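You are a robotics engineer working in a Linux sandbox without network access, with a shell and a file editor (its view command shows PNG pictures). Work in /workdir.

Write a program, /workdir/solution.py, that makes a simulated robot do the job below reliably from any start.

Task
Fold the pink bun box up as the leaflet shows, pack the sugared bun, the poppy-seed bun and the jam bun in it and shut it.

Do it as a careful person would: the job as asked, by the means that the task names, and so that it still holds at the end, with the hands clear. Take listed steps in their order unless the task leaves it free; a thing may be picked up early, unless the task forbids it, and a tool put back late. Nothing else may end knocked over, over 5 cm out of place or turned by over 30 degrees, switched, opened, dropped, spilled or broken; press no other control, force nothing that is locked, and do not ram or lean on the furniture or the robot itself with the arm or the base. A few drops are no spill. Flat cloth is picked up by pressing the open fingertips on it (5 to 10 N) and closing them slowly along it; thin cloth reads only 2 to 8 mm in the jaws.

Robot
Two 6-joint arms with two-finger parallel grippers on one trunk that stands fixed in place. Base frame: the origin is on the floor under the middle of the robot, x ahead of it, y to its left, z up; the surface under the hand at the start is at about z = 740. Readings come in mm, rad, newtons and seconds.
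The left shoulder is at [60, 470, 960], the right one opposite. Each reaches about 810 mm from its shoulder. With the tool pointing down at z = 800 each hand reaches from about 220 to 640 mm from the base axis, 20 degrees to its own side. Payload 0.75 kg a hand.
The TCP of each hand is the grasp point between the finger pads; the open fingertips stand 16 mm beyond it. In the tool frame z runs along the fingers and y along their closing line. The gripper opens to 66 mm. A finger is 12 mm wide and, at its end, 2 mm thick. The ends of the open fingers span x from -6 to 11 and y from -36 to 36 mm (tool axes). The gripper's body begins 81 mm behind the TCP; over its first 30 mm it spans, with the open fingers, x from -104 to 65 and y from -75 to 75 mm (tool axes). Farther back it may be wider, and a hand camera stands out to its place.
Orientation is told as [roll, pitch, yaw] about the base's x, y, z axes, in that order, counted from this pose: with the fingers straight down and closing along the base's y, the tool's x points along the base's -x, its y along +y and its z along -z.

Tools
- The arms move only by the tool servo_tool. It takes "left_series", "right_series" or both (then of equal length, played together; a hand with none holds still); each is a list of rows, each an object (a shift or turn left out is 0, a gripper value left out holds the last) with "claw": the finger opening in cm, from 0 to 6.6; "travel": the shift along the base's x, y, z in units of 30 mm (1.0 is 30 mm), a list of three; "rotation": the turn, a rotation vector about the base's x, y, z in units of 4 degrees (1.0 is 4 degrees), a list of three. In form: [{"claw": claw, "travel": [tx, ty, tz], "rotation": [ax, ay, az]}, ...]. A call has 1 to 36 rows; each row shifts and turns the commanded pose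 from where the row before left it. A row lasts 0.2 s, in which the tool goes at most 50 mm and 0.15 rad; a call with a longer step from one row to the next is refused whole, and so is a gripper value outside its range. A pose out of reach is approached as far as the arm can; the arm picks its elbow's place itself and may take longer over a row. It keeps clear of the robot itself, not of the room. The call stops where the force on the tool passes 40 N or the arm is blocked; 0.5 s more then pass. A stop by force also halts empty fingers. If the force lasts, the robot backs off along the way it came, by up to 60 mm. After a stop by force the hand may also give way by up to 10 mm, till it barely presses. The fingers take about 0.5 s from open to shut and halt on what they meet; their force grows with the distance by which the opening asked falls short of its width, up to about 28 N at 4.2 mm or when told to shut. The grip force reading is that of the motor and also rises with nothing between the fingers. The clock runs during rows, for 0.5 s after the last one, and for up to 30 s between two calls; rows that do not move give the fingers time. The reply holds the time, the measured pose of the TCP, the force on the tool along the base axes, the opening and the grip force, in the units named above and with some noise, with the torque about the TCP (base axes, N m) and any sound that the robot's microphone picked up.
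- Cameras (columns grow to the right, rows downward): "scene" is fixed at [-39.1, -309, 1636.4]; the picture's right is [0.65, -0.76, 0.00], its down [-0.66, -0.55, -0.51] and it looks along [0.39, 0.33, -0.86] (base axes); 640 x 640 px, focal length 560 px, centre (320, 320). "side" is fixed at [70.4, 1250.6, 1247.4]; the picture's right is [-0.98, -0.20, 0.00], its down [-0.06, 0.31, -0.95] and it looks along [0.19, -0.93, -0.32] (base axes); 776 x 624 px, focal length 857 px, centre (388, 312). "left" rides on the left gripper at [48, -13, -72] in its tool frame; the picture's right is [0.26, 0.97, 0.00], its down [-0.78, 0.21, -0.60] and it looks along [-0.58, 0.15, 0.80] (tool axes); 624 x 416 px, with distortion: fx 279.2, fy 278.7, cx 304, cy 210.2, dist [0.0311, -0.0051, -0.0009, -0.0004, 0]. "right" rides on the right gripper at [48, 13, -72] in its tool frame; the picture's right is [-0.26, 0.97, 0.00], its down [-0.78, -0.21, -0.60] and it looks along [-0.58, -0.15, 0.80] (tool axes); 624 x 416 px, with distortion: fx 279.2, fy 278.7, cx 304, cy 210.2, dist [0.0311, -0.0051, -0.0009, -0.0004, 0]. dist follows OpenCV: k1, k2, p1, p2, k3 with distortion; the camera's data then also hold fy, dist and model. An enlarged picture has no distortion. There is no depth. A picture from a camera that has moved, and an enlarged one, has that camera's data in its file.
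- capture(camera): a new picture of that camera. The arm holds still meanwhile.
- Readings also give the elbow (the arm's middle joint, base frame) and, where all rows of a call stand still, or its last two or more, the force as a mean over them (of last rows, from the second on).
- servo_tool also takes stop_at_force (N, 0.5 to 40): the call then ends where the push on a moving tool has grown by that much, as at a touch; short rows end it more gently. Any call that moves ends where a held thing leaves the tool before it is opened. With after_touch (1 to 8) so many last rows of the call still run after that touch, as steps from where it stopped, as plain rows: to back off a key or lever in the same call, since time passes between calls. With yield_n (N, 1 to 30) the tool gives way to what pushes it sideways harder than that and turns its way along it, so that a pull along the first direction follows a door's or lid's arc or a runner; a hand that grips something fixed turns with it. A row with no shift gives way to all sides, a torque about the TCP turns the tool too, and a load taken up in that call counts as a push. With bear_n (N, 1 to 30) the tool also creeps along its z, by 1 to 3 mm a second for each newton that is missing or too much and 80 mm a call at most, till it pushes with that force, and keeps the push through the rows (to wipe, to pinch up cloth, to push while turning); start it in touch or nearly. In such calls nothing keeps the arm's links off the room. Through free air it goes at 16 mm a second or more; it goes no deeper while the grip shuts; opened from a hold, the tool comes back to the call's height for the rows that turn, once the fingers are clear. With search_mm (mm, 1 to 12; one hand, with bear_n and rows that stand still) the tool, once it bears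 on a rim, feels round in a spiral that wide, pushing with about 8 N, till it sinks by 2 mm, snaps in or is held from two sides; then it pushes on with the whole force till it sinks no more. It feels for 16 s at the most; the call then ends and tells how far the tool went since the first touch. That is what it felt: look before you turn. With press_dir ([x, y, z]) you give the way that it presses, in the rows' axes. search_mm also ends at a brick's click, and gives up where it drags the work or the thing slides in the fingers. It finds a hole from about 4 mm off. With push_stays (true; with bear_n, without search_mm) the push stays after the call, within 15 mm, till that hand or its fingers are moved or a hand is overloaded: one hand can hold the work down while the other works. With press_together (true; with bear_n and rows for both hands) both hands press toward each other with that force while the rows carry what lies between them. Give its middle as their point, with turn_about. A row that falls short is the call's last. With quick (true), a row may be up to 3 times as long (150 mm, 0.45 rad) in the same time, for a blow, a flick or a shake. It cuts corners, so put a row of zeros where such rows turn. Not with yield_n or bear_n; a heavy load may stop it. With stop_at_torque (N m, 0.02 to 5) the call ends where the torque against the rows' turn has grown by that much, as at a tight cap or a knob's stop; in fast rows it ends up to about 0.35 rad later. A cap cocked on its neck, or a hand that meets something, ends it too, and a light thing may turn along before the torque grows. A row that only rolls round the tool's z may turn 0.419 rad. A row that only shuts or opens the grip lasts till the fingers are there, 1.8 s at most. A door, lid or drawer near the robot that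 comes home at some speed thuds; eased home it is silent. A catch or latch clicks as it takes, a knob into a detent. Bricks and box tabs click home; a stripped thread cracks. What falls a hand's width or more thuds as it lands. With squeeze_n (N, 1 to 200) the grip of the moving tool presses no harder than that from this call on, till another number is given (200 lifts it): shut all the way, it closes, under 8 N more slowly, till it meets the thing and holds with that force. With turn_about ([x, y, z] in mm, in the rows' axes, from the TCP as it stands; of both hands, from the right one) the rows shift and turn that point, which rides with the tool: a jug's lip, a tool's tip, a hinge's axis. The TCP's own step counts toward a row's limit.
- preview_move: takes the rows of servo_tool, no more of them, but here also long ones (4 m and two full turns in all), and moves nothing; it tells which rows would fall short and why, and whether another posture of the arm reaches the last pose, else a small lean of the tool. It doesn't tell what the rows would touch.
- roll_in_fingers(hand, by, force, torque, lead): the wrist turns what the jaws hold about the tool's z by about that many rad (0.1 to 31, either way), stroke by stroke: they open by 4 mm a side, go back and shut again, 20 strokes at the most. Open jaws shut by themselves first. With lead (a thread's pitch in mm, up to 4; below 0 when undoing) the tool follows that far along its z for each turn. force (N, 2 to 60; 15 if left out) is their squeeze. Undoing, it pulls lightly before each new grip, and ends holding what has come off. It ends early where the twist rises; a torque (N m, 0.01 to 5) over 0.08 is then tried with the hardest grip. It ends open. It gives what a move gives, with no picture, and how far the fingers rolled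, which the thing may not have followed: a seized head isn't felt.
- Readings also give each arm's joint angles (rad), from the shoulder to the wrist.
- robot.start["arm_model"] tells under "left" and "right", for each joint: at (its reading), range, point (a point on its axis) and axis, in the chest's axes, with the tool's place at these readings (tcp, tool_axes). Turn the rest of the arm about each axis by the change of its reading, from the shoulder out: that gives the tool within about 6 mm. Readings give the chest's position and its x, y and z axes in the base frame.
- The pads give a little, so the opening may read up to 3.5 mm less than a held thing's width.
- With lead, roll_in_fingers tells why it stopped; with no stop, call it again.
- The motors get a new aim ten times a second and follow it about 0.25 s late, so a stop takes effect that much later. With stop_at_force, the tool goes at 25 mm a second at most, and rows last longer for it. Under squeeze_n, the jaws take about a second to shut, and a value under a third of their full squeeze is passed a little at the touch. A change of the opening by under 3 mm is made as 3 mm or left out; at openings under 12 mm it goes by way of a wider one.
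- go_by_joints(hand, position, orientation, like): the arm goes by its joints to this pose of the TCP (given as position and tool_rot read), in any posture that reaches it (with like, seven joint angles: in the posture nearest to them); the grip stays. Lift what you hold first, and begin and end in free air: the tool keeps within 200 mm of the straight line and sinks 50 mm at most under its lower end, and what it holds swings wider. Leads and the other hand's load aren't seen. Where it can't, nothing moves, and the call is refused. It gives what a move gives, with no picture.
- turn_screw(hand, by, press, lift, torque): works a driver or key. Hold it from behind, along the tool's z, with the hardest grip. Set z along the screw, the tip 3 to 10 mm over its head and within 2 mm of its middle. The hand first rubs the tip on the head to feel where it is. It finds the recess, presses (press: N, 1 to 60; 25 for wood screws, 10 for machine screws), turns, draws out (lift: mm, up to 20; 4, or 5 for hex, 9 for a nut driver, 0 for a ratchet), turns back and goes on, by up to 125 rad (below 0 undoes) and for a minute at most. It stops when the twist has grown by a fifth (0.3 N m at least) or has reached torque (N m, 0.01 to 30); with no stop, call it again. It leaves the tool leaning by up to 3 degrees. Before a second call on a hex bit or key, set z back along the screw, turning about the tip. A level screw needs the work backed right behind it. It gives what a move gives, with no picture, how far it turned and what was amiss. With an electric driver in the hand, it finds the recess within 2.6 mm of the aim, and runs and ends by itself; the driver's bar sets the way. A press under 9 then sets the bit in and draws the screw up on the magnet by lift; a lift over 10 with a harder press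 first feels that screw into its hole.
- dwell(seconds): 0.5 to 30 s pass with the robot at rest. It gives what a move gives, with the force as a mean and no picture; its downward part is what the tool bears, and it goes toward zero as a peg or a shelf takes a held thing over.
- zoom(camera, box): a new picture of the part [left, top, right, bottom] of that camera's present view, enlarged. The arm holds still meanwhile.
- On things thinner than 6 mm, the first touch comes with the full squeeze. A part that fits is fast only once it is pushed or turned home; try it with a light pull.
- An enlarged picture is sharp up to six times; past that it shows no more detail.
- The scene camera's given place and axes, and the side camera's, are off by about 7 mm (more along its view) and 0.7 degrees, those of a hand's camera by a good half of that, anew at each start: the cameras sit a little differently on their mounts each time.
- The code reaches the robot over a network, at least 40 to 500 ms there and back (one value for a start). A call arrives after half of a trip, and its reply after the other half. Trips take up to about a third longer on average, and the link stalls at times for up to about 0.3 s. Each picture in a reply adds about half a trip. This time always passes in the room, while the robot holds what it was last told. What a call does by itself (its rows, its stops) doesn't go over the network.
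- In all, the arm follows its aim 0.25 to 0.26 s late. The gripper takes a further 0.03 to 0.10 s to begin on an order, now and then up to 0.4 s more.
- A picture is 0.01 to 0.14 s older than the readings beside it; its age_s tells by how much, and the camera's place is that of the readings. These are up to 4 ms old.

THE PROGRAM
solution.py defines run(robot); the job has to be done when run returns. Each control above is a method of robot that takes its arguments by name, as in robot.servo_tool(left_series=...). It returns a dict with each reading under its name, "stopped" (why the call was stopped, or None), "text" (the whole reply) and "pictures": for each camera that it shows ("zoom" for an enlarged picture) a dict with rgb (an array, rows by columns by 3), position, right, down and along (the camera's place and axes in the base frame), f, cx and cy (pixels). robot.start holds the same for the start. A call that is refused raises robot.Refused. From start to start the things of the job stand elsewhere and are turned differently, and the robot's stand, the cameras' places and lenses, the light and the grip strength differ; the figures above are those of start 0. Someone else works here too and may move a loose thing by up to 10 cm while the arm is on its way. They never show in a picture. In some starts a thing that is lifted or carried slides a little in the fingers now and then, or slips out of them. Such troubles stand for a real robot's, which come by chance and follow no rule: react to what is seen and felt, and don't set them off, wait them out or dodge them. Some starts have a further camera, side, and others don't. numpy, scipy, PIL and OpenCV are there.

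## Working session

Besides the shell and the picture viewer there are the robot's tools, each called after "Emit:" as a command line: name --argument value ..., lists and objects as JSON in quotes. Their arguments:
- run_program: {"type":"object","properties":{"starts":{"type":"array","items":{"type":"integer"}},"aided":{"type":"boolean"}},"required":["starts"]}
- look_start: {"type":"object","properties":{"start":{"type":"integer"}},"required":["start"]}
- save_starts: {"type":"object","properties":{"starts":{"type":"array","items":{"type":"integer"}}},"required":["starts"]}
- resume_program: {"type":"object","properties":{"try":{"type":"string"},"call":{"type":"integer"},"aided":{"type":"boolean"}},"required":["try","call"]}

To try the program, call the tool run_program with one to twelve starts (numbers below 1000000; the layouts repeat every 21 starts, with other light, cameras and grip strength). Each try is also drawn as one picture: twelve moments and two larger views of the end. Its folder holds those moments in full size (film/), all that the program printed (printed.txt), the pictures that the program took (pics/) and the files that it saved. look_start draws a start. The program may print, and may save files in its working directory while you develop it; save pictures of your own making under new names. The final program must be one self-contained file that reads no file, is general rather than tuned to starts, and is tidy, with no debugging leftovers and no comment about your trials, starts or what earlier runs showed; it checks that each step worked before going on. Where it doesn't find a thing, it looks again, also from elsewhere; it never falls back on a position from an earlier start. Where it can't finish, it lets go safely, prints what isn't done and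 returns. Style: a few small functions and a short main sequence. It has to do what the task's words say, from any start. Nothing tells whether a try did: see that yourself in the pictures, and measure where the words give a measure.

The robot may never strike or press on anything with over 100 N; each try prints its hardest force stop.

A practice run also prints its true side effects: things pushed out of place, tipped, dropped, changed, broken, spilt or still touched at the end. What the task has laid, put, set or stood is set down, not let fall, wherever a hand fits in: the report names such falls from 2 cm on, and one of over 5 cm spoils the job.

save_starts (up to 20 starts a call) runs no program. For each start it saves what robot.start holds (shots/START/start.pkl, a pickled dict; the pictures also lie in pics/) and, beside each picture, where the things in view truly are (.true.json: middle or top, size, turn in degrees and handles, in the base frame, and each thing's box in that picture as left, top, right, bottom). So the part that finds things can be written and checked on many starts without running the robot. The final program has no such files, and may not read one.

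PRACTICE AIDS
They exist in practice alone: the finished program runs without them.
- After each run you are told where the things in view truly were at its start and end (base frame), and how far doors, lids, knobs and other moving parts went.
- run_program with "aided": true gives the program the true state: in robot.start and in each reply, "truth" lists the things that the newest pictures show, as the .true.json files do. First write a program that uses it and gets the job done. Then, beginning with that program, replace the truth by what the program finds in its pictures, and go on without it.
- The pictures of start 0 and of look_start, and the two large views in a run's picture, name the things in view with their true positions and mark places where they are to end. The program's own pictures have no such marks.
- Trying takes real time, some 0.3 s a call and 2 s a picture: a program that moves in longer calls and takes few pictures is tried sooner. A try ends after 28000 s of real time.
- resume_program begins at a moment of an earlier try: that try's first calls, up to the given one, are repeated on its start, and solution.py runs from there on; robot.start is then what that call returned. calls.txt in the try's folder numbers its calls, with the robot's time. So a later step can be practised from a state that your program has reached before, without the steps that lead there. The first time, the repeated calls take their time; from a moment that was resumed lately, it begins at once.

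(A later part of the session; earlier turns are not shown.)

```bash
cd /workdir; ls; cat ph.sh; cat tr.sh; ./ph.sh 103_start199; wc -l dev/*.py final.py
```

```text
__pycache__
b.sh
dev
dev_096
final.py
last.sh
lg.sh
mk.sh
mont.py
old
ph.sh
pics
runs
short.sh
shots
solution.py
start0
tr.sh
#!/bin/bash
grep "press_home\|TROUBLE\|click" runs/$1/trace.txt | sed -E 's/ +/ /g; s/\.([] ])/\1/g; s/\[ /[/g; s/-0([] ])/0\1/g; s/press_home<lock_wall<close_side//; s/ (lbe|lfe|front|lw|rw|rbe|rfe)\??=-?[0-9]+//g; s/w(66|0).0//g; s/ l[oti]\?=[0-9]+//g' | cut -c1-200
#!/bin/bash
# tr.sh runfolder fromcall tocall
sed -E 's/ +/ /g; s/\.([] ])/\1/g; s/\[ /[/g; s/-0([] ])/0\1/g' runs/$1/trace.txt | awk -v a=$2 -v b=$3 '{if($1+0>0)c=$1+0} c>=a&&c<=b' | grep -v "${X:-<travel\|<park\|station}" | sed -E "s/ (${D:-zz})\??=-?[0-9]+//g" | cut -c1-${W:-220}
 TEXT 911.5 heard: click, click
 468  r tip[-7 -102 49] off[0 -1 -4] F[2 2 4] w65.9 | [372 187 741] -1 t0 back=90 ro=90 rt=96 ri=84
 469  l tip[16 -100 11] off[-1 2 -1] F[-2 6 1]  | [375 185 741] -2 t0 back=89 ro=90 rt=96 ri=84
 470  r tip[-8 -105 48] off[0 -3 -3] F[-1 -5 12] w65.9 l tip[16 -103 11] off[-1 -1 -1] F[0 4 0]  | [378 182 741] -4 t0 back=89 ro=90 rt=96 ri=84
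 472  r tip[-8 -106 49] off[0 -3 -2] F[-1 -7 19] w65.9 l tip[16 -104 12] off[-1 -2 0] F[3 1 0]  | [381 181 741] -6 t0 back=89 ro=90 rt=96 ri=84
 474  r tip[-8 -107 48] off[0 -3 -3] F[-1 -6 23] w65.9 l tip[15 -105 12] off[-2 -3 0] F[1 4 0]  | [382 180 741] -7 t0 back=89 ro=90 rt=96 ri=84
 476  r tip[-8 -106 47] off[1 -2 -3] F[-1 -2 24] w65.9 l tip[14 -104 14] off[-3 -6 2] F[0 0 -1]  | [382 180 741] -7 t0 back=89 ro=90 rt=96 ri=84
 478  r tip[-7 -106 47] off[1 -2 -3] F[0 -1 26] w65.9 l tip[13 -104 14] off[-4 -5 2] F[0 0 -1]  | [382 180 741] -7 t0 back=89 ro=90 rt=96 ri=84
 480  r tip[-7 -105 47] off[1 -2 -3] F[-2 -4 32] w65.9 l tip[12 -96 14] off[-5 -4 0] F[-1 0 -1]  | [382 180 741] -7 t0 back=89 ro=90 rt=96 ri=84
 482  r tip[-8 -105 47] off[1 -2 -3] F[-1 -3 31] w65.9 l tip[13 -95 13] off[-4 -3 -1] F[0 0 -2]  | [382 180 741] -7 t0 back=89 ro=90 rt=96 ri=84
 484  l tip[17 -86 20] off[0 -3 0] F[1 -1 -1]  r tip[-7 -101 48] off[0 -1 -5] F[3 4 4] w65.9 | [372 186 742] -1 t0 back=89 ro=90 rt=96 ri=84
 485  r tip[-6 -102 49] off[1 -1 -4] F[0 0 3] w65.9 | [372 186 741] -1 t0 back=89 ro=90 rt=96 ri=84
 486  l tip[18 -101 11] off[1 1 -1] F[-1 5 1]  | [375 184 741] -2 t0 back=89 ro=90 rt=96 ri=84
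 487  r tip[-5 -105 49] off[2 -3 -3] F[0 -4 12] w65.9 l tip[16 -103 13] off[-1 -2 1] F[1 4 -1]  | [379 182 741] -4 t0 back=89 ro=90 rt=96 ri=84
 489  r tip[-6 -106 48] off[2 -4 -3] F[-1 -6 17] w65.9 l tip[16 -105 13] off[-1 -3 1] F[0 4 0]  | [381 180 741] -6 t0 back=89 ro=90 rt=96 ri=84
 491  r tip[-6 -107 48] off[2 -4 -3] F[1 -1 20] w65.9 l tip[16 -105 13] off[-1 -3 1] F[0 3 0]  | [382 180 741] -6 t0 back=89 ro=90 rt=96 ri=84
 493  r tip[-5 -106 47] off[3 -3 -3] F[0 -4 25] w65.9 l tip[13 -105 13] off[-4 -6 1] F[0 0 -2]  | [382 180 741] -6 t0 back=89 ro=90 rt=96 ri=84
 495  r tip[-5 -106 47] off[3 -3 -3] F[0 -1 27] w65.9 l tip[13 -105 13] off[-4 -6 1] F[0 0 0]  | [382 180 741] -6 t0 back=89 ro=90 rt=96 ri=84
 497  r tip[-5 -106 47] off[3 -3 -3] F[1 2 27] w65.9 l tip[15 -95 14] off[-2 -4 0] F[1 -2 -2]  | [382 180 741] -6 t0 back=89 ro=90 rt=97 ri=84
 499  r tip[-5 -106 47] off[3 -3 -3] F[2 1 33] w65.9 l tip[16 -94 14] off[-1 -2 0] F[2 -1 -1]  | [382 180 741] -6 t0 back=89 ro=90 rt=97 ri=84
 501  l tip[16 -87 20] off[-1 -3 0] F[1 -2 -1]  r tip[-6 -104 45] off[1 -3 -8] F[0 -1 5] w65.9 | [369 186 757] 1 t9 back=88 ro=90 rt=97 ri=83
 TROUBLE 503 lock_wall<close_side the right wall does not click home | [363 184 741] 5 t0 back=88 ro=90 rt=97 ri=83
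 588  r tip[-9 -101 49] off[-2 0 -4] F[1 0 4] w65.9 | [352 196 741] 0 t0 back=89 ro=90 rt=96 ri=84
 589  l tip[18 -99 11] off[1 2 -1] F[0 7 -1]  | [355 195 741] -1 t0 back=89 ro=90 rt=96 ri=84
 590  r tip[-8 -105 49] off[-1 -3 -3] F[0 -3 12] w65.9 l tip[16 -103 13] off[-1 -1 1] F[0 5 0]  | [359 191 741] -4 t0 back=89 ro=90 rt=96 ri=84
 592  r tip[-8 -105 49] off[0 -2 -2] F[-1 -5 20] w65.9 l tip[16 -103 13] off[-1 -1 1] F[0 3 0]  | [361 191 741] -5 t0 back=89 ro=90 rt=96 ri=84
 594  r tip[-8 -106 48] off[0 -2 -3] F[-2 -6 23] w65.9 l tip[17 -104 13] off[0 -2 1] F[0 4 -1]  | [361 191 741] -5 t0 back=89 ro=90 rt=96 ri=84
 596  r tip[-8 -104 47] off[0 -1 -2] F[-1 -1 25] w65.9 l tip[17 -103 14] off[0 -5 2] F[1 0 -1]  | [361 191 741] -5 t0 back=89 ro=90 rt=96 ri=84
 598  r tip[-8 -104 47] off[0 -1 -2] F[1 -2 28] w65.9 l tip[16 -103 14] off[-1 -4 2] F[2 0 -1]  | [361 190 741] -5 t0 back=89 ro=90 rt=96 ri=84
 600  r tip[-8 -104 47] off[0 -1 -3] F[-1 -1 29] w65.9 l tip[16 -95 15] off[-1 -4 1] F[1 0 -1]  | [361 191 741] -5 t0 back=89 ro=90 rt=96 ri=84
 602  r tip[-8 -104 47] off[0 -1 -3] F[2 1 32] w65.9 l tip[17 -95 15] off[0 -4 1] F[3 -3 -1]  | [361 191 741] -5 t0 back=89 ro=90 rt=96 ri=84
 604  l tip[18 -86 21] off[1 -2 1] F[2 -2 -2]  r tip[-9 -102 48] off[-1 -1 -5] F[3 3 4] w65.9 | [352 195 744] 0 t2 back=88 ro=90 rt=97 ri=84
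 605  r tip[-9 -101 49] off[-2 0 -4] F[0 0 4] w65.9 | [352 196 741] 0 t0 back=88 ro=90 rt=97 ri=84
 606  l tip[17 -99 10] off[0 3 -2] F[0 6 -1]  | [354 195 741] 0 t0 back=88 ro=90 rt=97 ri=84
 607  r tip[-8 -104 49] off[-1 -2 -3] F[0 -3 12] w65.9 l tip[17 -102 12] off[0 -1 0] F[2 4 -2]  | [358 192 741] -3 t0 back=88 ro=90 rt=97 ri=84
 609  r tip[-8 -105 48] off[-1 -2 -3] F[0 -6 20] w65.9 l tip[16 -103 12] off[-1 -2 0] F[0 4 0]  | [361 191 741] -4 t0 back=88 ro=90 rt=97 ri=84
 611  r tip[-8 -106 48] off[0 -2 -3] F[0 -3 22] w65.9 l tip[16 -105 13] off[-1 -3 1] F[1 2 0]  | [364 189 741] -6 t0 back=88 ro=90 rt=97 ri=84
 613  r tip[-8 -105 47] off[0 -2 -3] F[-1 -3 25] w65.9 l tip[15 -105 14] off[-2 -6 2] F[3 0 -2]  | [364 189 741] -6 t0 back=88 ro=90 rt=97 ri=84
 615  r tip[-8 -104 46] off[0 -1 -4] F[0 1 26] w65.9 l tip[15 -104 14] off[-2 -5 2] F[1 0 0]  | [364 189 742] -6 t0 back=88 ro=90 rt=97 ri=83
 617  r tip[-8 -105 46] off[0 -1 -4] F[1 2 27] w65.9 l tip[14 -96 15] off[-3 -5 1] F[-1 1 0]  | [363 189 744] -6 t2 back=88 ro=90 rt=97 ri=83
 619  r tip[-9 -105 46] off[-1 -2 -4] F[1 0 31] w65.9 l tip[16 -95 16] off[-1 -3 2] F[0 0 1]  | [362 189 746] -5 t3 back=88 ro=90 rt=97 ri=83
 621  l tip[15 -87 21] off[-2 -4 1] F[0 -1 0]  r tip[-9 -101 46] off[-2 -1 -7] F[1 1 6] w65.9 | [349 195 749] 2 t5 back=88 lid=-2 ro=90 rt=97 ri=83
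 TROUBLE 623 lock_wall<close_side the right wall does not click home | [343 195 741] 5 t0 back=87 ro=90 rt=97 ri=83
 700  r tip[-8 -101 49] off[-1 0 -4] F[2 2 4] w65.9 | [361 193 741] 5 t0 back=88 ro=90 rt=96 ri=84
 701  l tip[18 -99 11] off[1 3 -1] F[-1 6 2]  | [363 192 741] 5 t0 back=88 ro=90 rt=96 ri=84
 702  r tip[-8 -104 49] off[0 -2 -3] F[-2 -3 13] w65.9 l tip[18 -102 12] off[1 0 0] F[1 3 -1]  | [367 189 741] 2 t0 back=88 ro=90 rt=96 ri=84
 704  r tip[-8 -104 49] off[0 -2 -2] F[0 -4 18] w65.9 l tip[17 -103 12] off[0 -1 0] F[0 4 -2]  | [370 189 741] 1 t0 back=88 ro=90 rt=96 ri=84
 706  r tip[-8 -105 49] off[0 -2 -2] F[0 -1 20] w65.9 l tip[16 -103 13] off[-1 -2 1] F[-1 5 1]  | [371 188 741] 0 t0 back=88 ro=90 rt=96 ri=84
 708  r tip[-8 -106 48] off[0 -3 -2] F[-1 -6 26] w65.9 l tip[15 -103 13] off[-2 -5 1] F[0 1 -1]  | [372 188 741] 0 t0 back=88 ro=90 rt=96 ri=84
 710  r tip[-8 -106 48] off[0 -2 -2] F[0 -3 27] w65.9 l tip[15 -103 13] off[-2 -4 1] F[-1 0 -1]  | [372 188 741] 0 t0 back=88 ro=90 rt=96 ri=84
 712  r tip[-8 -105 48] off[0 -2 -1] F[0 -4 30] w65.9 l tip[17 -94 15] off[0 -2 1] F[1 0 0]  | [372 188 741] 0 t0 back=88 ro=90 rt=96 ri=84
 714  r tip[-8 -105 48] off[0 -2 -2] F[-2 -2 33] w65.9 l tip[18 -93 15] off[1 -2 1] F[1 0 -1]  | [372 188 741] 0 t0 back=88 ro=90 rt=96 ri=84
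 716  l tip[19 -85 20] off[2 -1 0] F[1 -2 -2]  r tip[-7 -100 49] off[0 0 -4] F[2 1 6] w65.9 | [363 193 742] 5 t0 back=88 ro=90 rt=96 ri=84
 717  r tip[-8 -100 49] off[0 1 -4] F[2 1 4] w65.9 | [362 193 741] 5 t0 back=88 ro=90 rt=96 ri=84
 718  l tip[19 -99 10] off[2 3 -2] F[0 6 0]  | [365 192 741] 4 t0 back=88 ro=90 rt=96 ri=84
 719  r tip[-7 -103 49] off[0 -1 -3] F[-2 -5 13] w65.9 l tip[18 -101 12] off[1 0 0] F[0 4 0]  | [369 190 741] 2 t0 back=88 ro=90 rt=96 ri=84
 721  r tip[-7 -104 49] off[0 -2 -2] F[-1 -5 17] w65.9 l tip[17 -103 13] off[0 -1 1] F[0 5 -1]  | [372 188 741] 0 t0 back=88 ro=90 rt=96 ri=84
 723  r tip[-8 -105 49] off[1 -2 -2] F[-1 -4 22] w65.9 l tip[16 -104 13] off[-1 -2 1] F[1 2 0]  | [373 188 741] 0 t0 back=88 ro=90 rt=96 ri=84
 725  r tip[-8 -105 49] off[1 -2 -1] F[-2 -5 29] w65.9 l tip[15 -103 14] off[-2 -5 2] F[0 1 -2]  | [373 188 741] -1 t0 back=88 ro=90 rt=96 ri=84
 727  r tip[-8 -105 48] off[1 -2 -2] F[0 -3 27] w65.9 l tip[15 -103 14] off[-2 -4 2] F[1 0 -1]  | [373 188 741] -1 t0 back=88 ro=90 rt=96 ri=84
 729  r tip[-8 -105 48] off[1 -2 -2] F[-2 -4 31] w65.9 l tip[16 -96 17] off[-1 -4 3] F[1 -1 -1]  | [373 188 741] -1 t0 back=88 ro=90 rt=96 ri=84
 731  r tip[-7 -105 49] off[0 0 0] F[1 1 0] w65.5 l tip[15 -95 16] off[0 0 0] F[2 -3 1]  | [373 188 741] -1 t0 back=88 ro=90 rt=96 ri=84
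 733  l tip[17 -83 19] off[0 1 -1] F[2 -2 -2]  r tip[-8 -100 48] off[-1 0 -4] F[3 3 6] w65.9 | [362 192 742] 5 t1 back=88 ro=90 rt=96 ri=84
 TROUBLE 735 lock_wall<close_side the right wall does not click home | [360 191 741] 6 t0 back=88 ro=90 rt=96 ri=84
 821  r tip[-9 -102 49] off[-2 -1 -4] F[-1 -2 4] w65.9 | [356 193 741] 1 t0 back=91 ro=90 rt=96 ri=84
 822  l tip[15 -100 11] off[-2 1 -1] F[-1 6 0]  | [358 192 741] 0 t0 back=91 ro=90 rt=96 ri=84
 823  r tip[-9 -104 49] off[-1 -2 -3] F[0 -5 12] w65.9 l tip[16 -103 12] off[-1 -1 0] F[1 4 -1]  | [362 190 741] -2 t0 back=91 ro=90 rt=96 ri=84
 825  r tip[-9 -106 49] off[-1 -3 -2] F[-1 -6 19] w65.9 l tip[16 -104 13] off[-1 -2 1] F[0 4 2]  | [365 188 741] -4 t0 back=91 ro=90 rt=96 ri=84
 827  r tip[-9 -107 49] off[-1 -3 -2] F[-1 -5 23] w65.9 l tip[14 -104 12] off[-3 -2 0] F[1 4 0]  | [365 188 741] -4 t0 back=90 ro=90 rt=96 ri=84
 829  r tip[-9 -105 48] off[-1 -2 -2] F[0 -3 25] w65.9 l tip[14 -104 13] off[-3 -5 1] F[1 1 0]  | [365 188 741] -4 t0 back=90 ro=90 rt=96 ri=84
 831  r tip[-9 -105 48] off[-1 -2 -2] F[1 -1 27] w65.9 l tip[13 -104 13] off[-4 -5 1] F[0 0 -2]  | [365 188 741] -4 t0 back=90 ro=90 rt=97 ri=84
 833  r tip[-9 -105 48] off[-1 -2 -2] F[0 -2 28] w65.9 l tip[13 -95 14] off[-4 -4 0] F[0 0 0]  | [365 188 741] -4 t0 back=90 ro=90 rt=97 ri=84
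 835  r tip[-9 -105 47] off[0 -2 -2] F[0 0 33] w65.9 l tip[13 -96 14] off[-4 -4 0] F[0 -1 -1]  | [365 188 741] -4 t0 back=90 ro=90 rt=97 ri=84
 837  l tip[15 -86 19] off[-2 -2 -1] F[1 -1 -1]  r tip[-8 -101 48] off[-1 -1 -5] F[0 0 6] w65.9 | [356 193 742] 1 t0 back=90 ro=90 rt=97 ri=84
 838  r tip[-9 -102 49] off[-2 -1 -4] F[2 1 4] w65.9 | [354 194 741] 2 t0 back=90 ro=90 rt=97 ri=84
 839  l tip[16 -100 10] off[-1 1 -2] F[0 6 1]  | [358 192 741] 0 t0 back=90 ro=90 rt=97 ri=84
 840  r tip[-9 -105 49] off[-2 -3 -3] F[-1 -3 12] w65.9 l tip[14 -104 12] off[-3 -2 0] F[0 5 -2]  | [362 189 741] -2 t0 back=90 ro=90 rt=97 ri=84
 842  r tip[-9 -106 48] off[-1 -3 -3] F[-1 -4 18] w65.9 l tip[15 -105 13] off[-2 -3 1] F[0 3 1]  | [365 188 741] -4 t0 back=90 ro=90 rt=97 ri=84
 844  r tip[-9 -106 48] off[-1 -2 -3] F[1 -3 21] w65.9 l tip[13 -105 13] off[-4 -3 1] F[1 4 0]  | [366 187 741] -4 t0 back=90 ro=90 rt=97 ri=84
 846  r tip[-9 -105 46] off[-1 -1 -3] F[1 2 22] w65.9 l tip[13 -105 14] off[-4 -7 2] F[1 1 0]  | [366 187 741] -4 t0 back=90 ro=90 rt=97 ri=83
 848  r tip[-9 -105 47] off[-1 -2 -3] F[4 5 24] w65.9 l tip[13 -104 13] off[-4 -6 1] F[0 1 0]  | [365 187 742] -4 t0 back=90 ro=90 rt=97 ri=83
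 850  r tip[-9 -106 46] off[-1 -2 -4] F[1 0 27] w65.9 l tip[12 -97 15] off[-5 -5 1] F[-1 -1 0]  | [364 187 744] -4 t2 back=90 ro=90 rt=97 ri=83
 852  r tip[-9 -105 46] off[-1 -2 -4] F[2 3 30] w65.9 l tip[13 -95 14] off[-4 -3 0] F[0 -1 0]  | [364 187 744] -4 t1 back=90 ro=90 rt=97 ri=83
 854  l tip[14 -86 19] off[-3 -3 -1] F[-1 0 -1]  r tip[-10 -104 46] off[-2 -4 -7] F[2 1 4] w65.9 | [353 192 751] 3 t6 back=90 ro=90 rt=97 ri=83
 TROUBLE 856 lock_wall<close_side the right wall does not click home | [348 190 741] 5 t0 back=89 ro=90 rt=97 ri=83
 933  r tip[-7 -101 49] off[0 0 -4] F[0 1 5] w65.9 | [356 197 741] 1 t0 back=89 ro=90 rt=96 ri=84
 934  l tip[17 -99 11] off[0 2 -1] F[-1 5 -1]  | [357 195 741] 0 t0 back=89 ro=90 rt=96 ri=84
 935  r tip[-7 -104 49] off[1 -2 -3] F[-1 -3 11] w65.9 l tip[17 -102 13] off[0 -1 1] F[1 3 0]  | [361 193 741] -2 t0 back=89 ro=90 rt=96 ri=84
 937  r tip[-7 -106 49] off[0 -3 -2] F[0 -6 19] w65.9 l tip[16 -104 13] off[-1 -2 1] F[1 3 1]  | [365 191 741] -4 t0 back=89 ro=90 rt=96 ri=84
 939  r tip[-7 -107 49] off[1 -3 -2] F[-1 -2 20] w65.9 l tip[15 -104 13] off[-2 -3 1] F[1 2 -2]  | [365 191 741] -4 t0 back=89 ro=90 rt=96 ri=84
 941  r tip[-7 -106 49] off[1 -3 -1] F[-3 -7 27] w65.9 l tip[15 -104 14] off[-2 -5 2] F[0 1 -1]  | [366 191 741] -4 t0 back=89 ro=90 rt=97 ri=84
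 943  r tip[-7 -106 49] off[1 -3 -1] F[-2 -5 30] w65.9 l tip[14 -103 14] off[-3 -5 2] F[2 0 -1]  | [366 191 741] -4 t0 back=89 ro=90 rt=97 ri=84
 945  r tip[-7 -106 48] off[1 -2 -2] F[0 -4 30] w65.9 l tip[13 -94 14] off[-4 -2 0] F[0 -1 -3]  | [366 191 741] -4 t0 back=89 ro=90 rt=97 ri=84
 947  r tip[-7 -106 48] off[1 -2 -2] F[0 -2 31] w65.9 l tip[17 -94 16] off[0 -2 2] F[1 -1 0]  | [366 191 741] -4 t0 back=89 ro=90 rt=97 ri=84
 949  l tip[17 -86 21] off[0 -2 1] F[1 -2 1]  r tip[-7 -102 48] off[0 -2 -4] F[1 1 5] w65.9 | [357 196 743] 1 t1 back=89 ro=90 rt=97 ri=84
 950  r tip[-6 -102 50] off[1 -1 -3] F[2 1 4] w65.9 | [355 196 741] 2 t0 back=89 ro=90 rt=97 ri=84
 951  l tip[17 -100 10] off[0 2 -2] F[0 4 0]  | [357 195 741] 1 t0 back=89 ro=90 rt=97 ri=84
 952  r tip[-6 -105 49] off[1 -3 -3] F[0 -6 11] w65.9 l tip[16 -103 12] off[-1 -1 0] F[1 2 0]  | [362 192 741] -2 t0 back=89 ro=90 rt=97 ri=84
 954  r tip[-7 -106 49] off[1 -3 -2] F[-2 -7 18] w65.9 l tip[14 -104 12] off[-3 -2 0] F[1 2 1]  | [364 191 741] -3 t0 back=89 ro=90 rt=96 ri=84
 956  r tip[-6 -107 49] off[2 -3 -2] F[-2 -6 22] w65.9 l tip[15 -104 12] off[-2 -2 0] F[-1 3 0]  | [364 191 741] -3 t0 back=89 ro=90 rt=96 ri=84
 958  r tip[-7 -106 48] off[2 -3 -2] F[0 -3 25] w65.9 l tip[15 -103 14] off[-2 -5 2] F[0 1 -1]  | [364 191 741] -3 t0 back=89 ro=90 rt=96 ri=84
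 960  r tip[-7 -106 48] off[2 -2 -2] F[-2 -3 28] w65.9 l tip[15 -103 14] off[-2 -5 2] F[1 -1 0]  | [364 191 741] -3 t0 back=89 ro=90 rt=96 ri=84
 962  r tip[-6 -105 48] off[2 -2 -2] F[1 -4 31] w65.9 l tip[16 -95 16] off[-1 -3 2] F[-1 1 0]  | [364 191 741] -3 t0 back=89 ro=90 rt=96 ri=84
 964  r tip[-6 -105 48] off[2 -2 -2] F[-1 -1 32] w65.9 l tip[17 -95 16] off[0 -3 2] F[1 -1 1]  | [364 191 741] -3 t0 back=89 ro=90 rt=96 ri=84
 966  l tip[18 -85 21] off[1 -1 1] F[1 -2 -1]  r tip[-6 -101 49] off[1 -1 -4] F[1 4 5] w65.9 | [355 195 742] 2 t1 back=89 ro=90 rt=96 ri=84
 TROUBLE 968 lock_wall<close_side the right wall does not click home | [354 196 741] 2 t0 back=89 ro=90 rt=96 ri=84
    11 dev/b1.py
    12 dev/bump.py
    75 dev/bun.py
   327 dev/core.py
    21 dev/d1.py
     8 dev/d2.py
   138 dev/dbg.py
     9 dev/e1.py
    29 dev/e10.py
    18 dev/e2.py
    22 dev/e3.py
    29 dev/e4.py
    32 dev/e5.py
    29 dev/e6.py
    12 dev/e7.py
    40 dev/e8.py
    20 dev/e9.py
   339 dev/eye.py
    29 dev/feas.py
    71 dev/geo.py
    15 dev/hue.py
    16 dev/kin0.py
     3 dev/lagstat.py
     7 dev/lay.py
    97 dev/lib0.py
   230 dev/lid.py
    17 dev/lockstat.py
   134 dev/main.py
     3 dev/off.py
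   305 dev/ops.py
    10 dev/ovl.py
    25 dev/park.py
    14 dev/pinstat.py
    23 dev/plan.py
     9 dev/r1.py
     9 dev/r2.py
     9 dev/r3.py
    12 dev/r4.py
     7 dev/r5.py
    31 dev/rep.py
   321 dev/rig.py
    17 dev/s1.py
    21 dev/s2.py
    29 dev/s3.py
    12 dev/s4.py
    44 dev/s5.py
    37 dev/s6.py
   103 dev/s7.py
    14 dev/s7_b.py
   113 dev/s7_old.py
     8 dev/sub.py
    18 dev/t1.py
    21 dev/t2.py
    27 dev/t3.py
    45 dev/t4.py
    17 dev/t5.py
    16 dev/t6.py
    26 dev/t7.py
     7 dev/t8.py
     9 dev/t9.py
    19 dev/top.py
    72 dev/vis0.py
   104 dev/x0.py
  1731 final.py
  5078 total
```

```bash
cd /workdir; cat dev/ops.py
```

```text
# ---------------------------------------------------------------- folding

# For each flap that lies on the table: where its edge is taken, which way the hand's bulk faces, how far it is rocked.
EDGES = {'left back ear': ((79, 151.8), vec(1, 0, 0), 38), 'right back ear': ((79, -151.8), vec(1, 0, 0), 38),
         'right inner': ((-28, -232.8), vec(1, 0, 0), 35), 'front': ((-114.7, 22), vec(0, 1, 0), 28),
         'left inner': ((-6, 231), vec(-1, 0, 0), 30)}


def pinch_path(box, crease, tilt):
    """One pad finds a flat flap's edge while the other fingertip presses on the card; then the hand rocks back."""
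    edge, bulk, top = EDGES[crease]
    out, bulk = box.R @ PANELS[crease][2], box.R @ bulk

    def tilted(angle):
        return between(out, UP, angle) * 33, aim(between(-UP, out, angle), bulk)

    def finding(angle, gap, height=0, down=0, inward=0):
        half, R = tilted(angle)
        return Pose(box.at(*edge, height) + out * gap - half, R, 66, -UP * down - out * inward)

    def rocking(angle):
        half, R = tilted(angle)
        return Pose(box.at(*edge, CARD) - out * 67 + half, R, 52, -UP * 22)

    return ([finding(-4, 4, 12), finding(-4, 4, 5), finding(-4, 3, 0, 3), finding(-4, -1, 0, 3, 2),
             finding(tilt, -1, 0, 3, 1), finding(tilt, -1, 0, 22)],
            [rocking(angle) for angle in np.arange(tilt + 0.5, 3, 0.5)], [rocking(angle) for angle in np.linspace(6, top, 5)])


def raised(box, crease):
    return box.angles[crease] > 0.3 * EDGES[crease][2] - 2


def pinch_up(rig, crease):
    """Raise a flap's edge off the table, unless it stands off it already."""
    arm, top = rig.arms['left'], EDGES[crease][2]
    for tilt in (-1.2, -0.6, -1.8, -1.2):
        if raised(rig.box, crease):
            return
        rig.approach('left', pinch_path(rig.box, crease, tilt)[0][0], 25)
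        find, lift, rock = pinch_path(rig.box, crease, tilt)
        rig.hands.settle({'left': find[1]})
        rig.move({'left': find[2:]}, step=2)
        rig.hands.grip('left', 52, 6)
        rig.move({'left': lift}, may_stop=True)
        held = arm.width > 56
        if held:
            rig.move({'left': rock}, turn=4, may_stop=True, squeeze_n=12)
            rig.hands.wait(2)
        rig.move({'left': arm.goal.moved(push=-UP * 5)}, may_stop=True)
        rig.hands.grip('left', 66)
        rig.move({'left': [arm.goal.moved(UP * 8 + rig.box.R @ PANELS[crease][2] * 8), find[0].moved(UP * 40)]})
        rig.eyes.expect(crease, held * (top * 0.55 - 4), 6)
        rig.eyes.loosen(4, 2)
        rig.locate('left')
    if not raised(rig.box, crease):
        raise Trouble(f'the {crease} does not come up')


def sweep_path(box, crease, end, leans, pitch):
    """One pad takes a flap's raised edge along and lays the flap over."""
    (_, at, out, _), (edge, bulk, _) = PANELS[crease], EDGES[crease]
    length, start = (vec(*edge, 0) - at) @ out, min(box.angles[crease] * 0.75, 45)
    hinge, out, bulk = box.at(*(edge - out[:2] * length), CARD / 2), box.R @ out, box.R @ bulk
    below = min((length * sind(start) - 0.5) / sind(84 - leans[0]), 0.3 * length)

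    def pad(angle, gap=0, press=0, height=0):
        lean = np.interp(angle, (50, 178), leans)
        R = aim(between(between(-UP, -out, lean), bulk, pitch), bulk)
        outer, along = R[:, 1] * np.sign(R[:, 1] @ out), between(out, UP, angle)
        depth = np.interp(angle, (50 - leans[0], 80 - leans[0], 178), (below, 0.3 * length, 0.42 * length))
        point = hinge + along * length - between(out, UP, max(angle, 84 - lean)) * depth + out * gap
        point[2] = max(point[2], TABLE + 4.9 * abs(R[2, 0]) + 2.3 * abs(outer[2]) + CARD * 2 * angle / 180) + height
        claw = np.interp(angle, (90, 140), (66, 36))
        return Pose(point - outer * claw / 2, R, claw, -along * press)

    return [pad(start, 13, 0, 10), pad(start, 12)] + [pad(a, 0, np.interp(a, (40, 70), (3, 0))) for a in np.linspace(start, end, 14)]


SWEEP_LEANS = (((2, 2), 0), ((2, 30), 0), ((14, 30), 0), ((14, 30), 20), ((20, 45), 22), ((28, 48), 30))


def sweep_over(rig, name, crease, end, seconds, options):
    """Fold a flap far over while the other hand holds the base, so that it springs back to upright."""
    pinch_up(rig, crease)
    rig.park(name)
    hold(rig, OTHER[name], 26)
    choice = options[rig.first_in_reach(name, [sweep_path(rig.box, crease, end, *option) for option in options])]
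    path = sweep_path(rig.box, crease, end, *choice)
    rig.approach(name, path[0], then=path)
    path = sweep_path(rig.box, crease, end, *choice)
    rig.hands.settle({name: path[1]})
    rig.move({name: path[2:]}, step=8)
    rig.hands.wait(seconds)
    rig.move({name: [pose.moved(UP * 3) for pose in path[:6:-1]] + [path[6].moved(UP * 50)]}, step=15)


def straddle(leading, trailing, R):
    """The pose with one pad at a point, and the other so far from it along the closing line (a vector)."""
    return Pose(leading + trailing / 2, R, np.linalg.norm(trailing))


def roll_path(hinge, out, inward, fingers, bulk, radius):
    """One finger sweeps a standing flap round its crease while the other backs the panel that bears it."""
    R = aim(fingers, bulk)
    path = []
    for angle in (-55, -20, 10, 40, 70, 100, 125, 145, 160, 168):
        point = between(out, inward, angle) * np.interp(angle, (100, 160), (radius, 29))
        behind = np.interp(angle, (100, 160, 176), (14, 4, 1))
        path.append(straddle(hinge + point, -inward * max(point @ inward + behind, 2), R))
    return path


def ear_path(box, side, lean):
    out, front = box.v * SIDES[side], box.turns[NAMES.index('front')]
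    return roll_path(box.on('front', -53.5 - 28, 103.5 * SIDES[side]), out, front[:, 2], between(front[:, 0], -out, lean), -out, 29)


def roll_ear(rig, side):
    lean = (28, 38)[rig.first_in_reach(side, [ear_path(rig.box, side, lean) for lean in (28, 38)])]
    rig.approach(side, ear_path(rig.box, side, lean)[0].drawn_back(45))
    path = ear_path(rig.box, side, lean)
    rig.hands.settle({side: path[0]})
    rig.move({side: path[1:]}, step=10)
    rig.move({side: [path[-1].moved(rig.box.u * 20, 66), path[-1].moved(rig.box.u * 20 + UP * 60, 66)]})
    rig.check(side, f'{side} front ear')


def crank_pose(box, angle):
    """The jaws hold the left back ear and carry it round the back wall's crease, pressing the box on the table."""
    point = box.folded({'back': angle, 'left back ear': 90}).on('left back ear', 53.5 + 9, 103.5 + 40)
    R = aim(between(-UP, box.u, np.interp(angle, (0, 56, 75), (-32, 24, 26))), -box.u)
    down, back = np.interp(angle, (0, 8, 30, 60), (12, 22, 12, 9)), np.interp(angle, (0, 8, 30), (0, 4, 0))
    return Pose(point, R, 0, -UP * down - box.u * back)


def raise_back(rig):
    """Stand the back wall up and keep it so."""
    start = max(rig.box.angles['back'], 0)
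    rig.approach('left', crank_pose(rig.box, start).moved(UP * 45, 50), 15)
    box, angle = rig.box, 89
    path = [crank_pose(box, a) for a in np.linspace(start, angle, 12)]
    rig.hands.settle({'left': [path[0].moved(UP * 30, 36), path[0].moved(claw=30)]})
    rig.clamp('left', ONE_LAYER)
    rig.move({'left': path}, step=4)
    rig.clamp('left', ONE_LAYER)
    rig.eyes.expect('left back ear', 90, 3)
    rig.eyes.expect('back', 85, 6)
    rig.eyes.loosen(5, 3)
    for _ in range(2):
        if not rig.look('scene'):
            rig.eyes.track(rig.view_from_above('right'))
        short = np.clip(89.5 - rig.box.angles['back'], -6, 10)
        if abs(short) < 1.2:
            return
        angle += short
        rig.move({'left': crank_pose(box, angle)})
        rig.eyes.expect('back', 89, 2)
        rig.eyes.loosen(1.5, 1)
    rig.look('scene')


# The outer fingertip (outward from the side wall's crease, height), the opening's pitch, and the push down.
INNER_SWEEP = [(138, 16, 0, 0), (137, 3, 0, 0), (125, 3, 0, 0), (121, 15, 0, 0), (114, 30, 3, 0), (99, 45, 6, 0), (83, 49, 8, 0),
               (68, 48, 12, 0), (51, 43, 16, 0), (39, 31, 18, 0), (33, 17, 18, 0), (31, 7, 18, 2)]


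def inner_path(box, side):
    out = box.v * SIDES[side]
    return [Pose(box.at(6, 105.7 * SIDES[side], height) + out * far, aim(between(between(-UP, -out, 25), box.u, pitch), box.u),
                 0, -UP * down) for far, height, pitch, down in INNER_SWEEP]


def crease_inner(rig, side):
    """Lay the inner wall over, so that it stays standing."""
    path = inner_path(rig.box, side)
    rig.approach(side, path[0].moved(UP * 60, 66), 30, path)
    path = inner_path(rig.box, side)
    rig.hands.settle({side: [path[0].moved(UP * 30), path[1]]})
    rig.move({side: path[2:]}, step=8, turn=4)
    rig.hands.wait(5)
    rig.move({side: [pose.moved() for pose in path[-2:5:-1]] + [path[6].moved(UP * 50, 66)]}, step=12)
    rig.eyes.expect(f'{side} top', 9, 2)
    rig.check(side, f'{side} inner')


def wall_pose(box, side, finger, u, far, height, lean, roll, yaw=0, down=0, inward=0):
    """The open hand comes from outside a side wall, with the corner of its upper (1) or lower (-1) finger at a point."""
    out = box.v * SIDES[side]
    ahead, along = between(-out, box.u, yaw), between(box.u, out, yaw)
    above = between(ahead, UP, lean)
    bulk = between(along, above, roll)
    corner = between(above, -along, roll) * 33 - bulk * 4.9 * min(roll / 20, 1)
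    point = box.at(u, 105.7 * SIDES[side], height) + out * far
    return Pose(point - corner * finger, aim(between(-UP, ahead, lean), bulk), 66, -UP * down - out * inward)


def crease_outer(rig, side):
    """Wedge a fingertip under the outer wall's end and lift it once, so that it stays off the table."""
    def pose(angle, radius, press=0, down=0):
        far, height = radius * cosd(angle), level + radius * sind(angle)
        return wall_pose(rig.box, side, -1, 6, far, height, 38, 0, 0, down + press * sind(angle), press * cosd(angle))

    level = 1.3
    rig.approach(side, pose(0, 78).moved(UP * 75), 10)
    rig.hands.settle({side: [pose(0, 76).moved(UP * 25), pose(0, 74).moved(UP * 3)]})
    rig.move({side: pose(0, 73, 0, 4)}, step=2)
    level += rig.arms[side].pose().tip[2] - pose(0, 73).tip[2]
    rig.move({side: [pose(0, 72, 3, 2), pose(0, 66, 5, 2)]}, step=1.5)
    rig.move({side: [pose(2, 66, 5), pose(6, 66, 5), pose(12, 66, 4)]}, step=2)
    rig.move({side: [pose(angle, 64, 3) for angle in range(22, 80, 11)]}, step=6)
    rig.hands.wait(1)
    rig.move({side: [pose(60, 66), pose(40, 72), pose(25, 85), pose(25, 85).moved(UP * 75)]}, step=12)
    rig.check(side, f'{side} outer')


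# The outer wall's angle, the lower fingertip's distance from its crease, the hand's lean and roll.
WALL_RISE = [(18, 85, 54, 0), (18, 58, 54, 0), (30, 55, 57, 0), (40, 55, 57, 5), (50, 53, 57, 18), (60, 51, 60, 30),
             (70, 48, 64, 40), (80, 46, 67, 48), (90, 45, 70, 53)]


def rise_path(box, side):
    return [wall_pose(box, side, -1, 18, along * cosd(angle) + sind(angle), CARD / 2 + along * sind(angle) - cosd(angle), lean, roll)
            for angle, along, lean, roll in WALL_RISE]


# The upper fingertip's place (outward from the crease, height), the hand's yaw, its push down and inward.
TOP_TOUCH = [(-8, 68, -1, 0, 0), (-8, 65, 0, 6, 0)]
TOP_BEND = [(-9, 65, 7, 12, 1), (-10, 64, 9, 17, 3), (-12, 63, 10, 20, 4), (-13, 62, 10, 24, 3), (-13, 61, 10, 28, 2)]
TOP_KEEP = [(-13, 63, 7, 14, 2), (-12, 64, 3, 9, 1)]
TOP_AFRESH = [(-11, 66, 2, 0, 0), (-11, 70, 2, 0, 0), (-11, 65, 2, 2, 0), (-11, 64, 2, 7, 1)]
TOP_LOCK = [(-11, 63, 4, 15, 3), (-12, 62, 7, 21, 3), (-12, 62, 9, 25, 2), (-13, 61, 10, 29, 2), (-13, 61, 10, 32, 2),
            (-13, 61, 10, 34, 1), (-13, 61, 10, 37, 1)]


def top_path(box, side, rows):
    """The upper finger's edge presses on the wall's top while the lower finger backs the wall."""
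    return [wall_pose(box, side, 1, -38, far, height, 65, 60, *rest) for far, height, *rest in rows]


def home_path(box, side):
    """From inside the box, the shut fingers swing the inner wall down against the ears."""
    out = box.v * SIDES[side]
    R = aim(between(between(-UP, out, 40), box.u, 15), -box.u)
    return [Pose(box.at(17, 105.7 * SIDES[side], height) + out * far, R, 0, out * push) for far, height, push in
            ((-52, 90, 0), (-48, 64, 0), (-42, 42, 0), (-30, 26, 1), (-22, 20, 0), (-14, 14, 1), (-7, 12, 3), (-4, 12, 4))]


def raise_wall(rig, side):
    """Stand the outer wall up and bend its top over the ears."""
    path = rise_path(rig.box, side)
    rig.approach(side, path[0].drawn_back(30).moved(UP * 30), 20, path + top_path(rig.box, side, TOP_BEND))
    path = rise_path(rig.box, side)
    rig.hands.settle({side: path[:2]}, step=10)
    rig.move({side: path[2:]}, step=6, turn=4)
    rig.move({side: top_path(rig.box, side, TOP_TOUCH + TOP_BEND)}, step=3, turn=4)
    rig.move({side: top_path(rig.box, side, TOP_KEEP)}, step=3)
    rig.eyes.expect(f'{side} outer', 88, 3)


def press_home(rig, side, path):
    """Press on the wall's top and on the inner wall until its tabs click into the base."""
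    far, box = OTHER[side], rig.box
    rig.hands.clicked = False
    for _ in range(2):
        if rig.arms[far].lag() > 8:
            return
        rig.move({side: top_path(box, side, TOP_AFRESH)}, step=3)
        rig.move({far: path[5:]}, step=3)
        for pose, pusher in zip(top_path(box, side, TOP_LOCK), (7, 7, 7, 6, 6, 5, 5)):
            rig.move({side: pose, far: path[pusher]}, step=3, may_stop=True, stop_at_force=40)
            rig.hands.wait(1.5)
            if rig.hands.clicked or max(arm.lag() for arm in rig.arms.values()) > 12:
                return
        rig.move({far: path[4], side: top_path(box, side, TOP_KEEP[-1:])}, step=5)


def note_locked(rig, side):
    rig.locked.add(side)
    for crease in ('outer', 'top', 'inner', 'back ear', 'front ear'):
        rig.eyes.expect(f'{side} {crease}', 90, 1)
    rig.eyes.expect('front', 90, 1)
    rig.eyes.expect('back', 87, 2)


def lock_wall(rig, side):
    far, inward = OTHER[side], -rig.box.v * SIDES[side]
    raise_wall(rig, side)
    rig.let_go(far)
    path = home_path(rig.box, side)
    rig.travel(far, path[0], 40, path)
    rig.move({far: path[1:5]}, step=6)
    press_home(rig, side, path)
    pusher, presser = rig.arms[far].goal.moved(inward * 25 + UP * 10), rig.arms[side].goal
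    rig.move({far: [pusher, pusher.drawn_back(90), pusher.drawn_back(95).moved(claw=34)]})
    rig.move({side: [presser.moved(), presser.moved(UP * 15), presser.moved(UP * 15).drawn_back(60)]}, step=8)
    if not rig.hands.clicked:
        for crease, angle in (('outer', 52), ('top', 33), ('inner', 80)):
            rig.eyes.expect(f'{side} {crease}', angle, 8)
        raise Trouble(f'the {side} wall does not click home')
    note_locked(rig, side)
    rig.eyes.loosen(5, 3)
    rig.check(far, f'{side} outer', LOCKED)
```

```bash
cd /workdir; D='lbe|lfe|lo|lt|li|lw|rw' ./tr.sh 103_start199 440 472; cat dev/main.py
```

```text
 440 look<look<raise_back<close_side scene True 250 / 263 s1 err[3 2 0] 
 441 raise_back<close_side l tip[12 104 8] off[0 1 0] F[1 2 6] w0.8 | [375 187 741] -2 t0 front=87 back=86 rbe=93 rfe=90 ro?=38 rt?=8 ri?=92
 442 look<look<raise_back<close_side scene True 248 / 259 s1 err[4 2 0] 
 443 raise_back<close_side l tip[10 104 6] off[0 0 -1] F[0 1 5] w0.8 | [375 187 741] -2 t0 front=87 back=90 rbe=93 rfe=90 ro?=38 rt?=8 ri?=92
 444 look<look<raise_back<close_side scene True 249 / 263 s0 err[4 3 0] 
 452 look<locate<approach<raise_wall right True 83 / 89 s0 err[4 2 0] 
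 453 settle<raise_wall<lock_wall r tip[19 -143 44] off[1 -1 -1] F[0 0 -1] w65.5 | [375 186 741] -2 t0 front?=87 back?=90 rbe=93 rfe=90 ro=39 rt=8 ri=95
 454 settle<raise_wall<lock_wall r tip[18 -142 45] off[0 0 1] F[-2 0 0] w65.5 | [375 186 741] -2 t0 front?=87 back?=90 rbe=93 rfe=90 ro=39 rt=8 ri=95
 455 raise_wall<lock_wall<close_side r tip[-8 -104 60] off[4 -3 -1] F[-1 -4 0] w65.5 | [375 186 741] -2 t0 front?=87 back?=90 rbe=93 rfe=90 ro=88 rt=8 ri=93
 TEXT 911.5 heard: click, click
 456 raise_wall<lock_wall<close_side r tip[-6 -104 47] off[3 -1 -3] F[1 1 22] w65.9 | [375 186 741] -2 t0 front?=87 back?=90 rbe=90 rfe=90 ro=90 rt=96 ri=84
 457 raise_wall<lock_wall<close_side r tip[-6 -101 48] off[1 -1 -5] F[3 6 2] w65.8 | [375 186 741] -2 t0 front?=87 back?=90 rbe=90 rfe=90 ro=90 rt=96 ri=84
 458 let_go<lock_wall<close_side l tip[11 103 6] off[0 -1 -1] F[0 -1 0] w0.8 | [375 186 741] -2 t0 front?=87 back?=90 rbe=90 rfe=90 ro=90 rt=96 ri=84
 459 grip<let_go<lock_wall<close_side l tip[11 103 6] off[0 -1 -1] F[0 0 0] w33.7 | [375 186 741] -2 t0 front?=87 back?=90 rbe=90 rfe=90 ro=90 rt=96 ri=84
 460 let_go<lock_wall<close_side l tip[-28 105 87] off[1 0 -1] F[1 1 -1] w33.7 | [374 186 741] -2 t0 front?=87 back?=90 rbe=90 rfe=90 ro=90 rt=96 ri=84
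 467 lock_wall<close_side l tip[16 -82 19] off[-1 1 -1] F[-2 2 0] w0.0 | [374 185 741] -2 t0 front=88 back=90 rbe=90 rfe=90 ro=90 rt=96 ri=84
 468 press_home<lock_wall<close_side r tip[-7 -102 49] off[0 -1 -4] F[2 2 4] w65.9 | [372 187 741] -1 t0 front=88 back=90 rbe=90 rfe=90 ro=90 rt=96 ri=84
 469 press_home<lock_wall<close_side l tip[16 -100 11] off[-1 2 -1] F[-2 6 1] w0.0 | [375 185 741] -2 t0 front=88 back=89 rbe=90 rfe=90 ro=90 rt=96 ri=84
 470 press_home<lock_wall<close_side r tip[-8 -105 48] off[0 -3 -3] F[-1 -5 12] w65.9 l tip[16 -103 11] off[-1 -1 -1] F[0 4 0] w0.0 | [378 182 741] -4 t0 front=88 back=89 rbe=90 rfe=90 ro=90 rt=96 ri=84
 472 press_home<lock_wall<close_side r tip[-8 -106 49] off[0 -3 -2] F[-1 -7 19] w65.9 l tip[16 -104 12] off[-1 -2 0] F[3 1 0] w0.0 | [381 181 741] -6 t0 front=88 back=89 rbe=90 rfe=90 ro=90 rt=96 ri=84


# ---------------------------------------------------------------- the job

FIRST_EDGES = ['right inner', 'right back ear', 'front', 'left back ear']


def lift_edges(rig):
    pull_clear(rig)
    for crease in FIRST_EDGES:
        if not raised(rig.box, crease):
            arrange(rig, drag, rig.flat_place, (6, 6, 3) if crease == FIRST_EDGES[0] else (15, 30, 8))
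            pinch_up(rig, crease)


def fold_front(rig):
    if not rig.stays('front'):
        arrange(rig, drag, rig.flat_place, (25, 30, 12))
        sweep_over(rig, 'left', 'front', 158, 8, SWEEP_LEANS)
        for side in SIDES:
            rig.eyes.expect(f'{side} front ear', -12, 3)
        rig.check('left', 'front')


def steady_box(rig, side):
    """Put the box where the work on one of its sides can be done; the left side is worked with the right wall held."""
    if side == 'right':
        arrange(rig, carry, np.maximum(rig.flat_place, (360, 196, 0)), (17, 14, 6))
    else:
        arrange(rig, carry, rig.packing_place, (12, 12, 6))
        take_wall(rig, 'right', 'right', 18)


def fold_back_ear(rig, side):
    if not rig.stays(f'{side} back ear'):
        steady_box(rig, 'right')
        sweep_over(rig, side, f'{side} back ear', 163, 1, SWEEP_LEANS[2:])
        rig.check(side, f'{side} back ear')


def fold_front_ear(rig, side):
    if not rig.stays(f'{side} front ear'):
        steady_box(rig, side)
        if side == 'right':
            take_wall(rig, 'left', 'front', 10)
        roll_ear(rig, side)


def crease_side(rig, side):
    steady_box(rig, side)
    pinch_up(rig, f'{side} inner')
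    if side == 'right':
        hold(rig, 'left', 8)
    if not rig.stays(f'{side} inner'):
        crease_inner(rig, side)
    if not rig.stays(f'{side} outer'):
        crease_outer(rig, side)


def close_side(rig, side):
    if side not in rig.locked or rig.box.angles[f'{side} outer'] < LOCKED[1]:
        rig.locked.discard(side)
        steady_box(rig, side)
        if side == 'right':
            raise_back(rig)
        lock_wall(rig, side)
    note_locked(rig, side)


def shut_lid(rig):
    if rig.box.angles['lid'] < 20:
        arrange(rig, carry, rig.packing_place, (15, 15, 7))
    if rig.box.angles['lid'] < 60:
        if rig.stays('left wing'):
            take_right_wing(rig, rig.box.angles['lid'], 0)
        else:
            fold_wings(rig)
        lead_tuck_in(rig)
    elif rig.stays('lid'):
        return
    else:
        rig.approach('left', lid_press(rig.box, rig.box.angles['lid'], 40), 20)
    press_lid(rig)


def steps():
    """Each step: what it does, how, and the creases that it works on."""
    yield 'find the blank and the buns', survey, None
    yield 'lift the edges of the flaps', lift_edges, FIRST_EDGES
    yield 'fold the front wall up', fold_front, ['front']
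    for side in SIDES:
        yield f'fold the {side} back ear in', partial(fold_back_ear, side=side), [f'{side} back ear']
    for side, also in (('right', ['back']), ('left', [])):
        wall = [f'{side} outer', f'{side} inner']
        yield f'fold the {side} front ear in', partial(fold_front_ear, side=side), [f'{side} front ear']
        yield f'crease the {side} side', partial(crease_side, side=side), wall
        yield f'lock the {side} wall', partial(close_side, side=side), [*also, *wall, f'{side} top']
    for kind in BUN_PLACES:
        yield f'pack the {kind} bun', partial(pack_bun, kind=kind), []
    yield 'shut the lid', shut_lid, ['lid', 'tuck', 'left wing', 'right wing']


def withdraw(rig):
    """Get both hands clear, whatever they were doing."""
    for name in (*SIDES, *SIDES):
        try:
            rig.park(name)
        except (Trouble, rig.robot.Refused):
            continue


def attempt(rig, step, creases):
    """Do a step; after trouble, withdraw, look at the box afresh and try again. Tells whether it worked."""
    rig.trouble = None
    for _ in range(5):
        try:
            if rig.trouble and creases is not None:
                rig.review(creases)
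            step(rig)
            rig.park(*SIDES)
            return True
        except (Trouble, rig.robot.Refused) as trouble:
            rig.trouble = trouble
            withdraw(rig)
    return False


def run(robot):
    rig, job = Rig(robot), list(steps())
    for index, (_, step, creases) in enumerate(job):
        if not attempt(rig, step, creases):
            print(f'Stopped: {rig.trouble}. Not done: ' + ', '.join(text for text, *_ in job[index:]) + '.')
            return
    print('The box is folded, packed and shut.')
```

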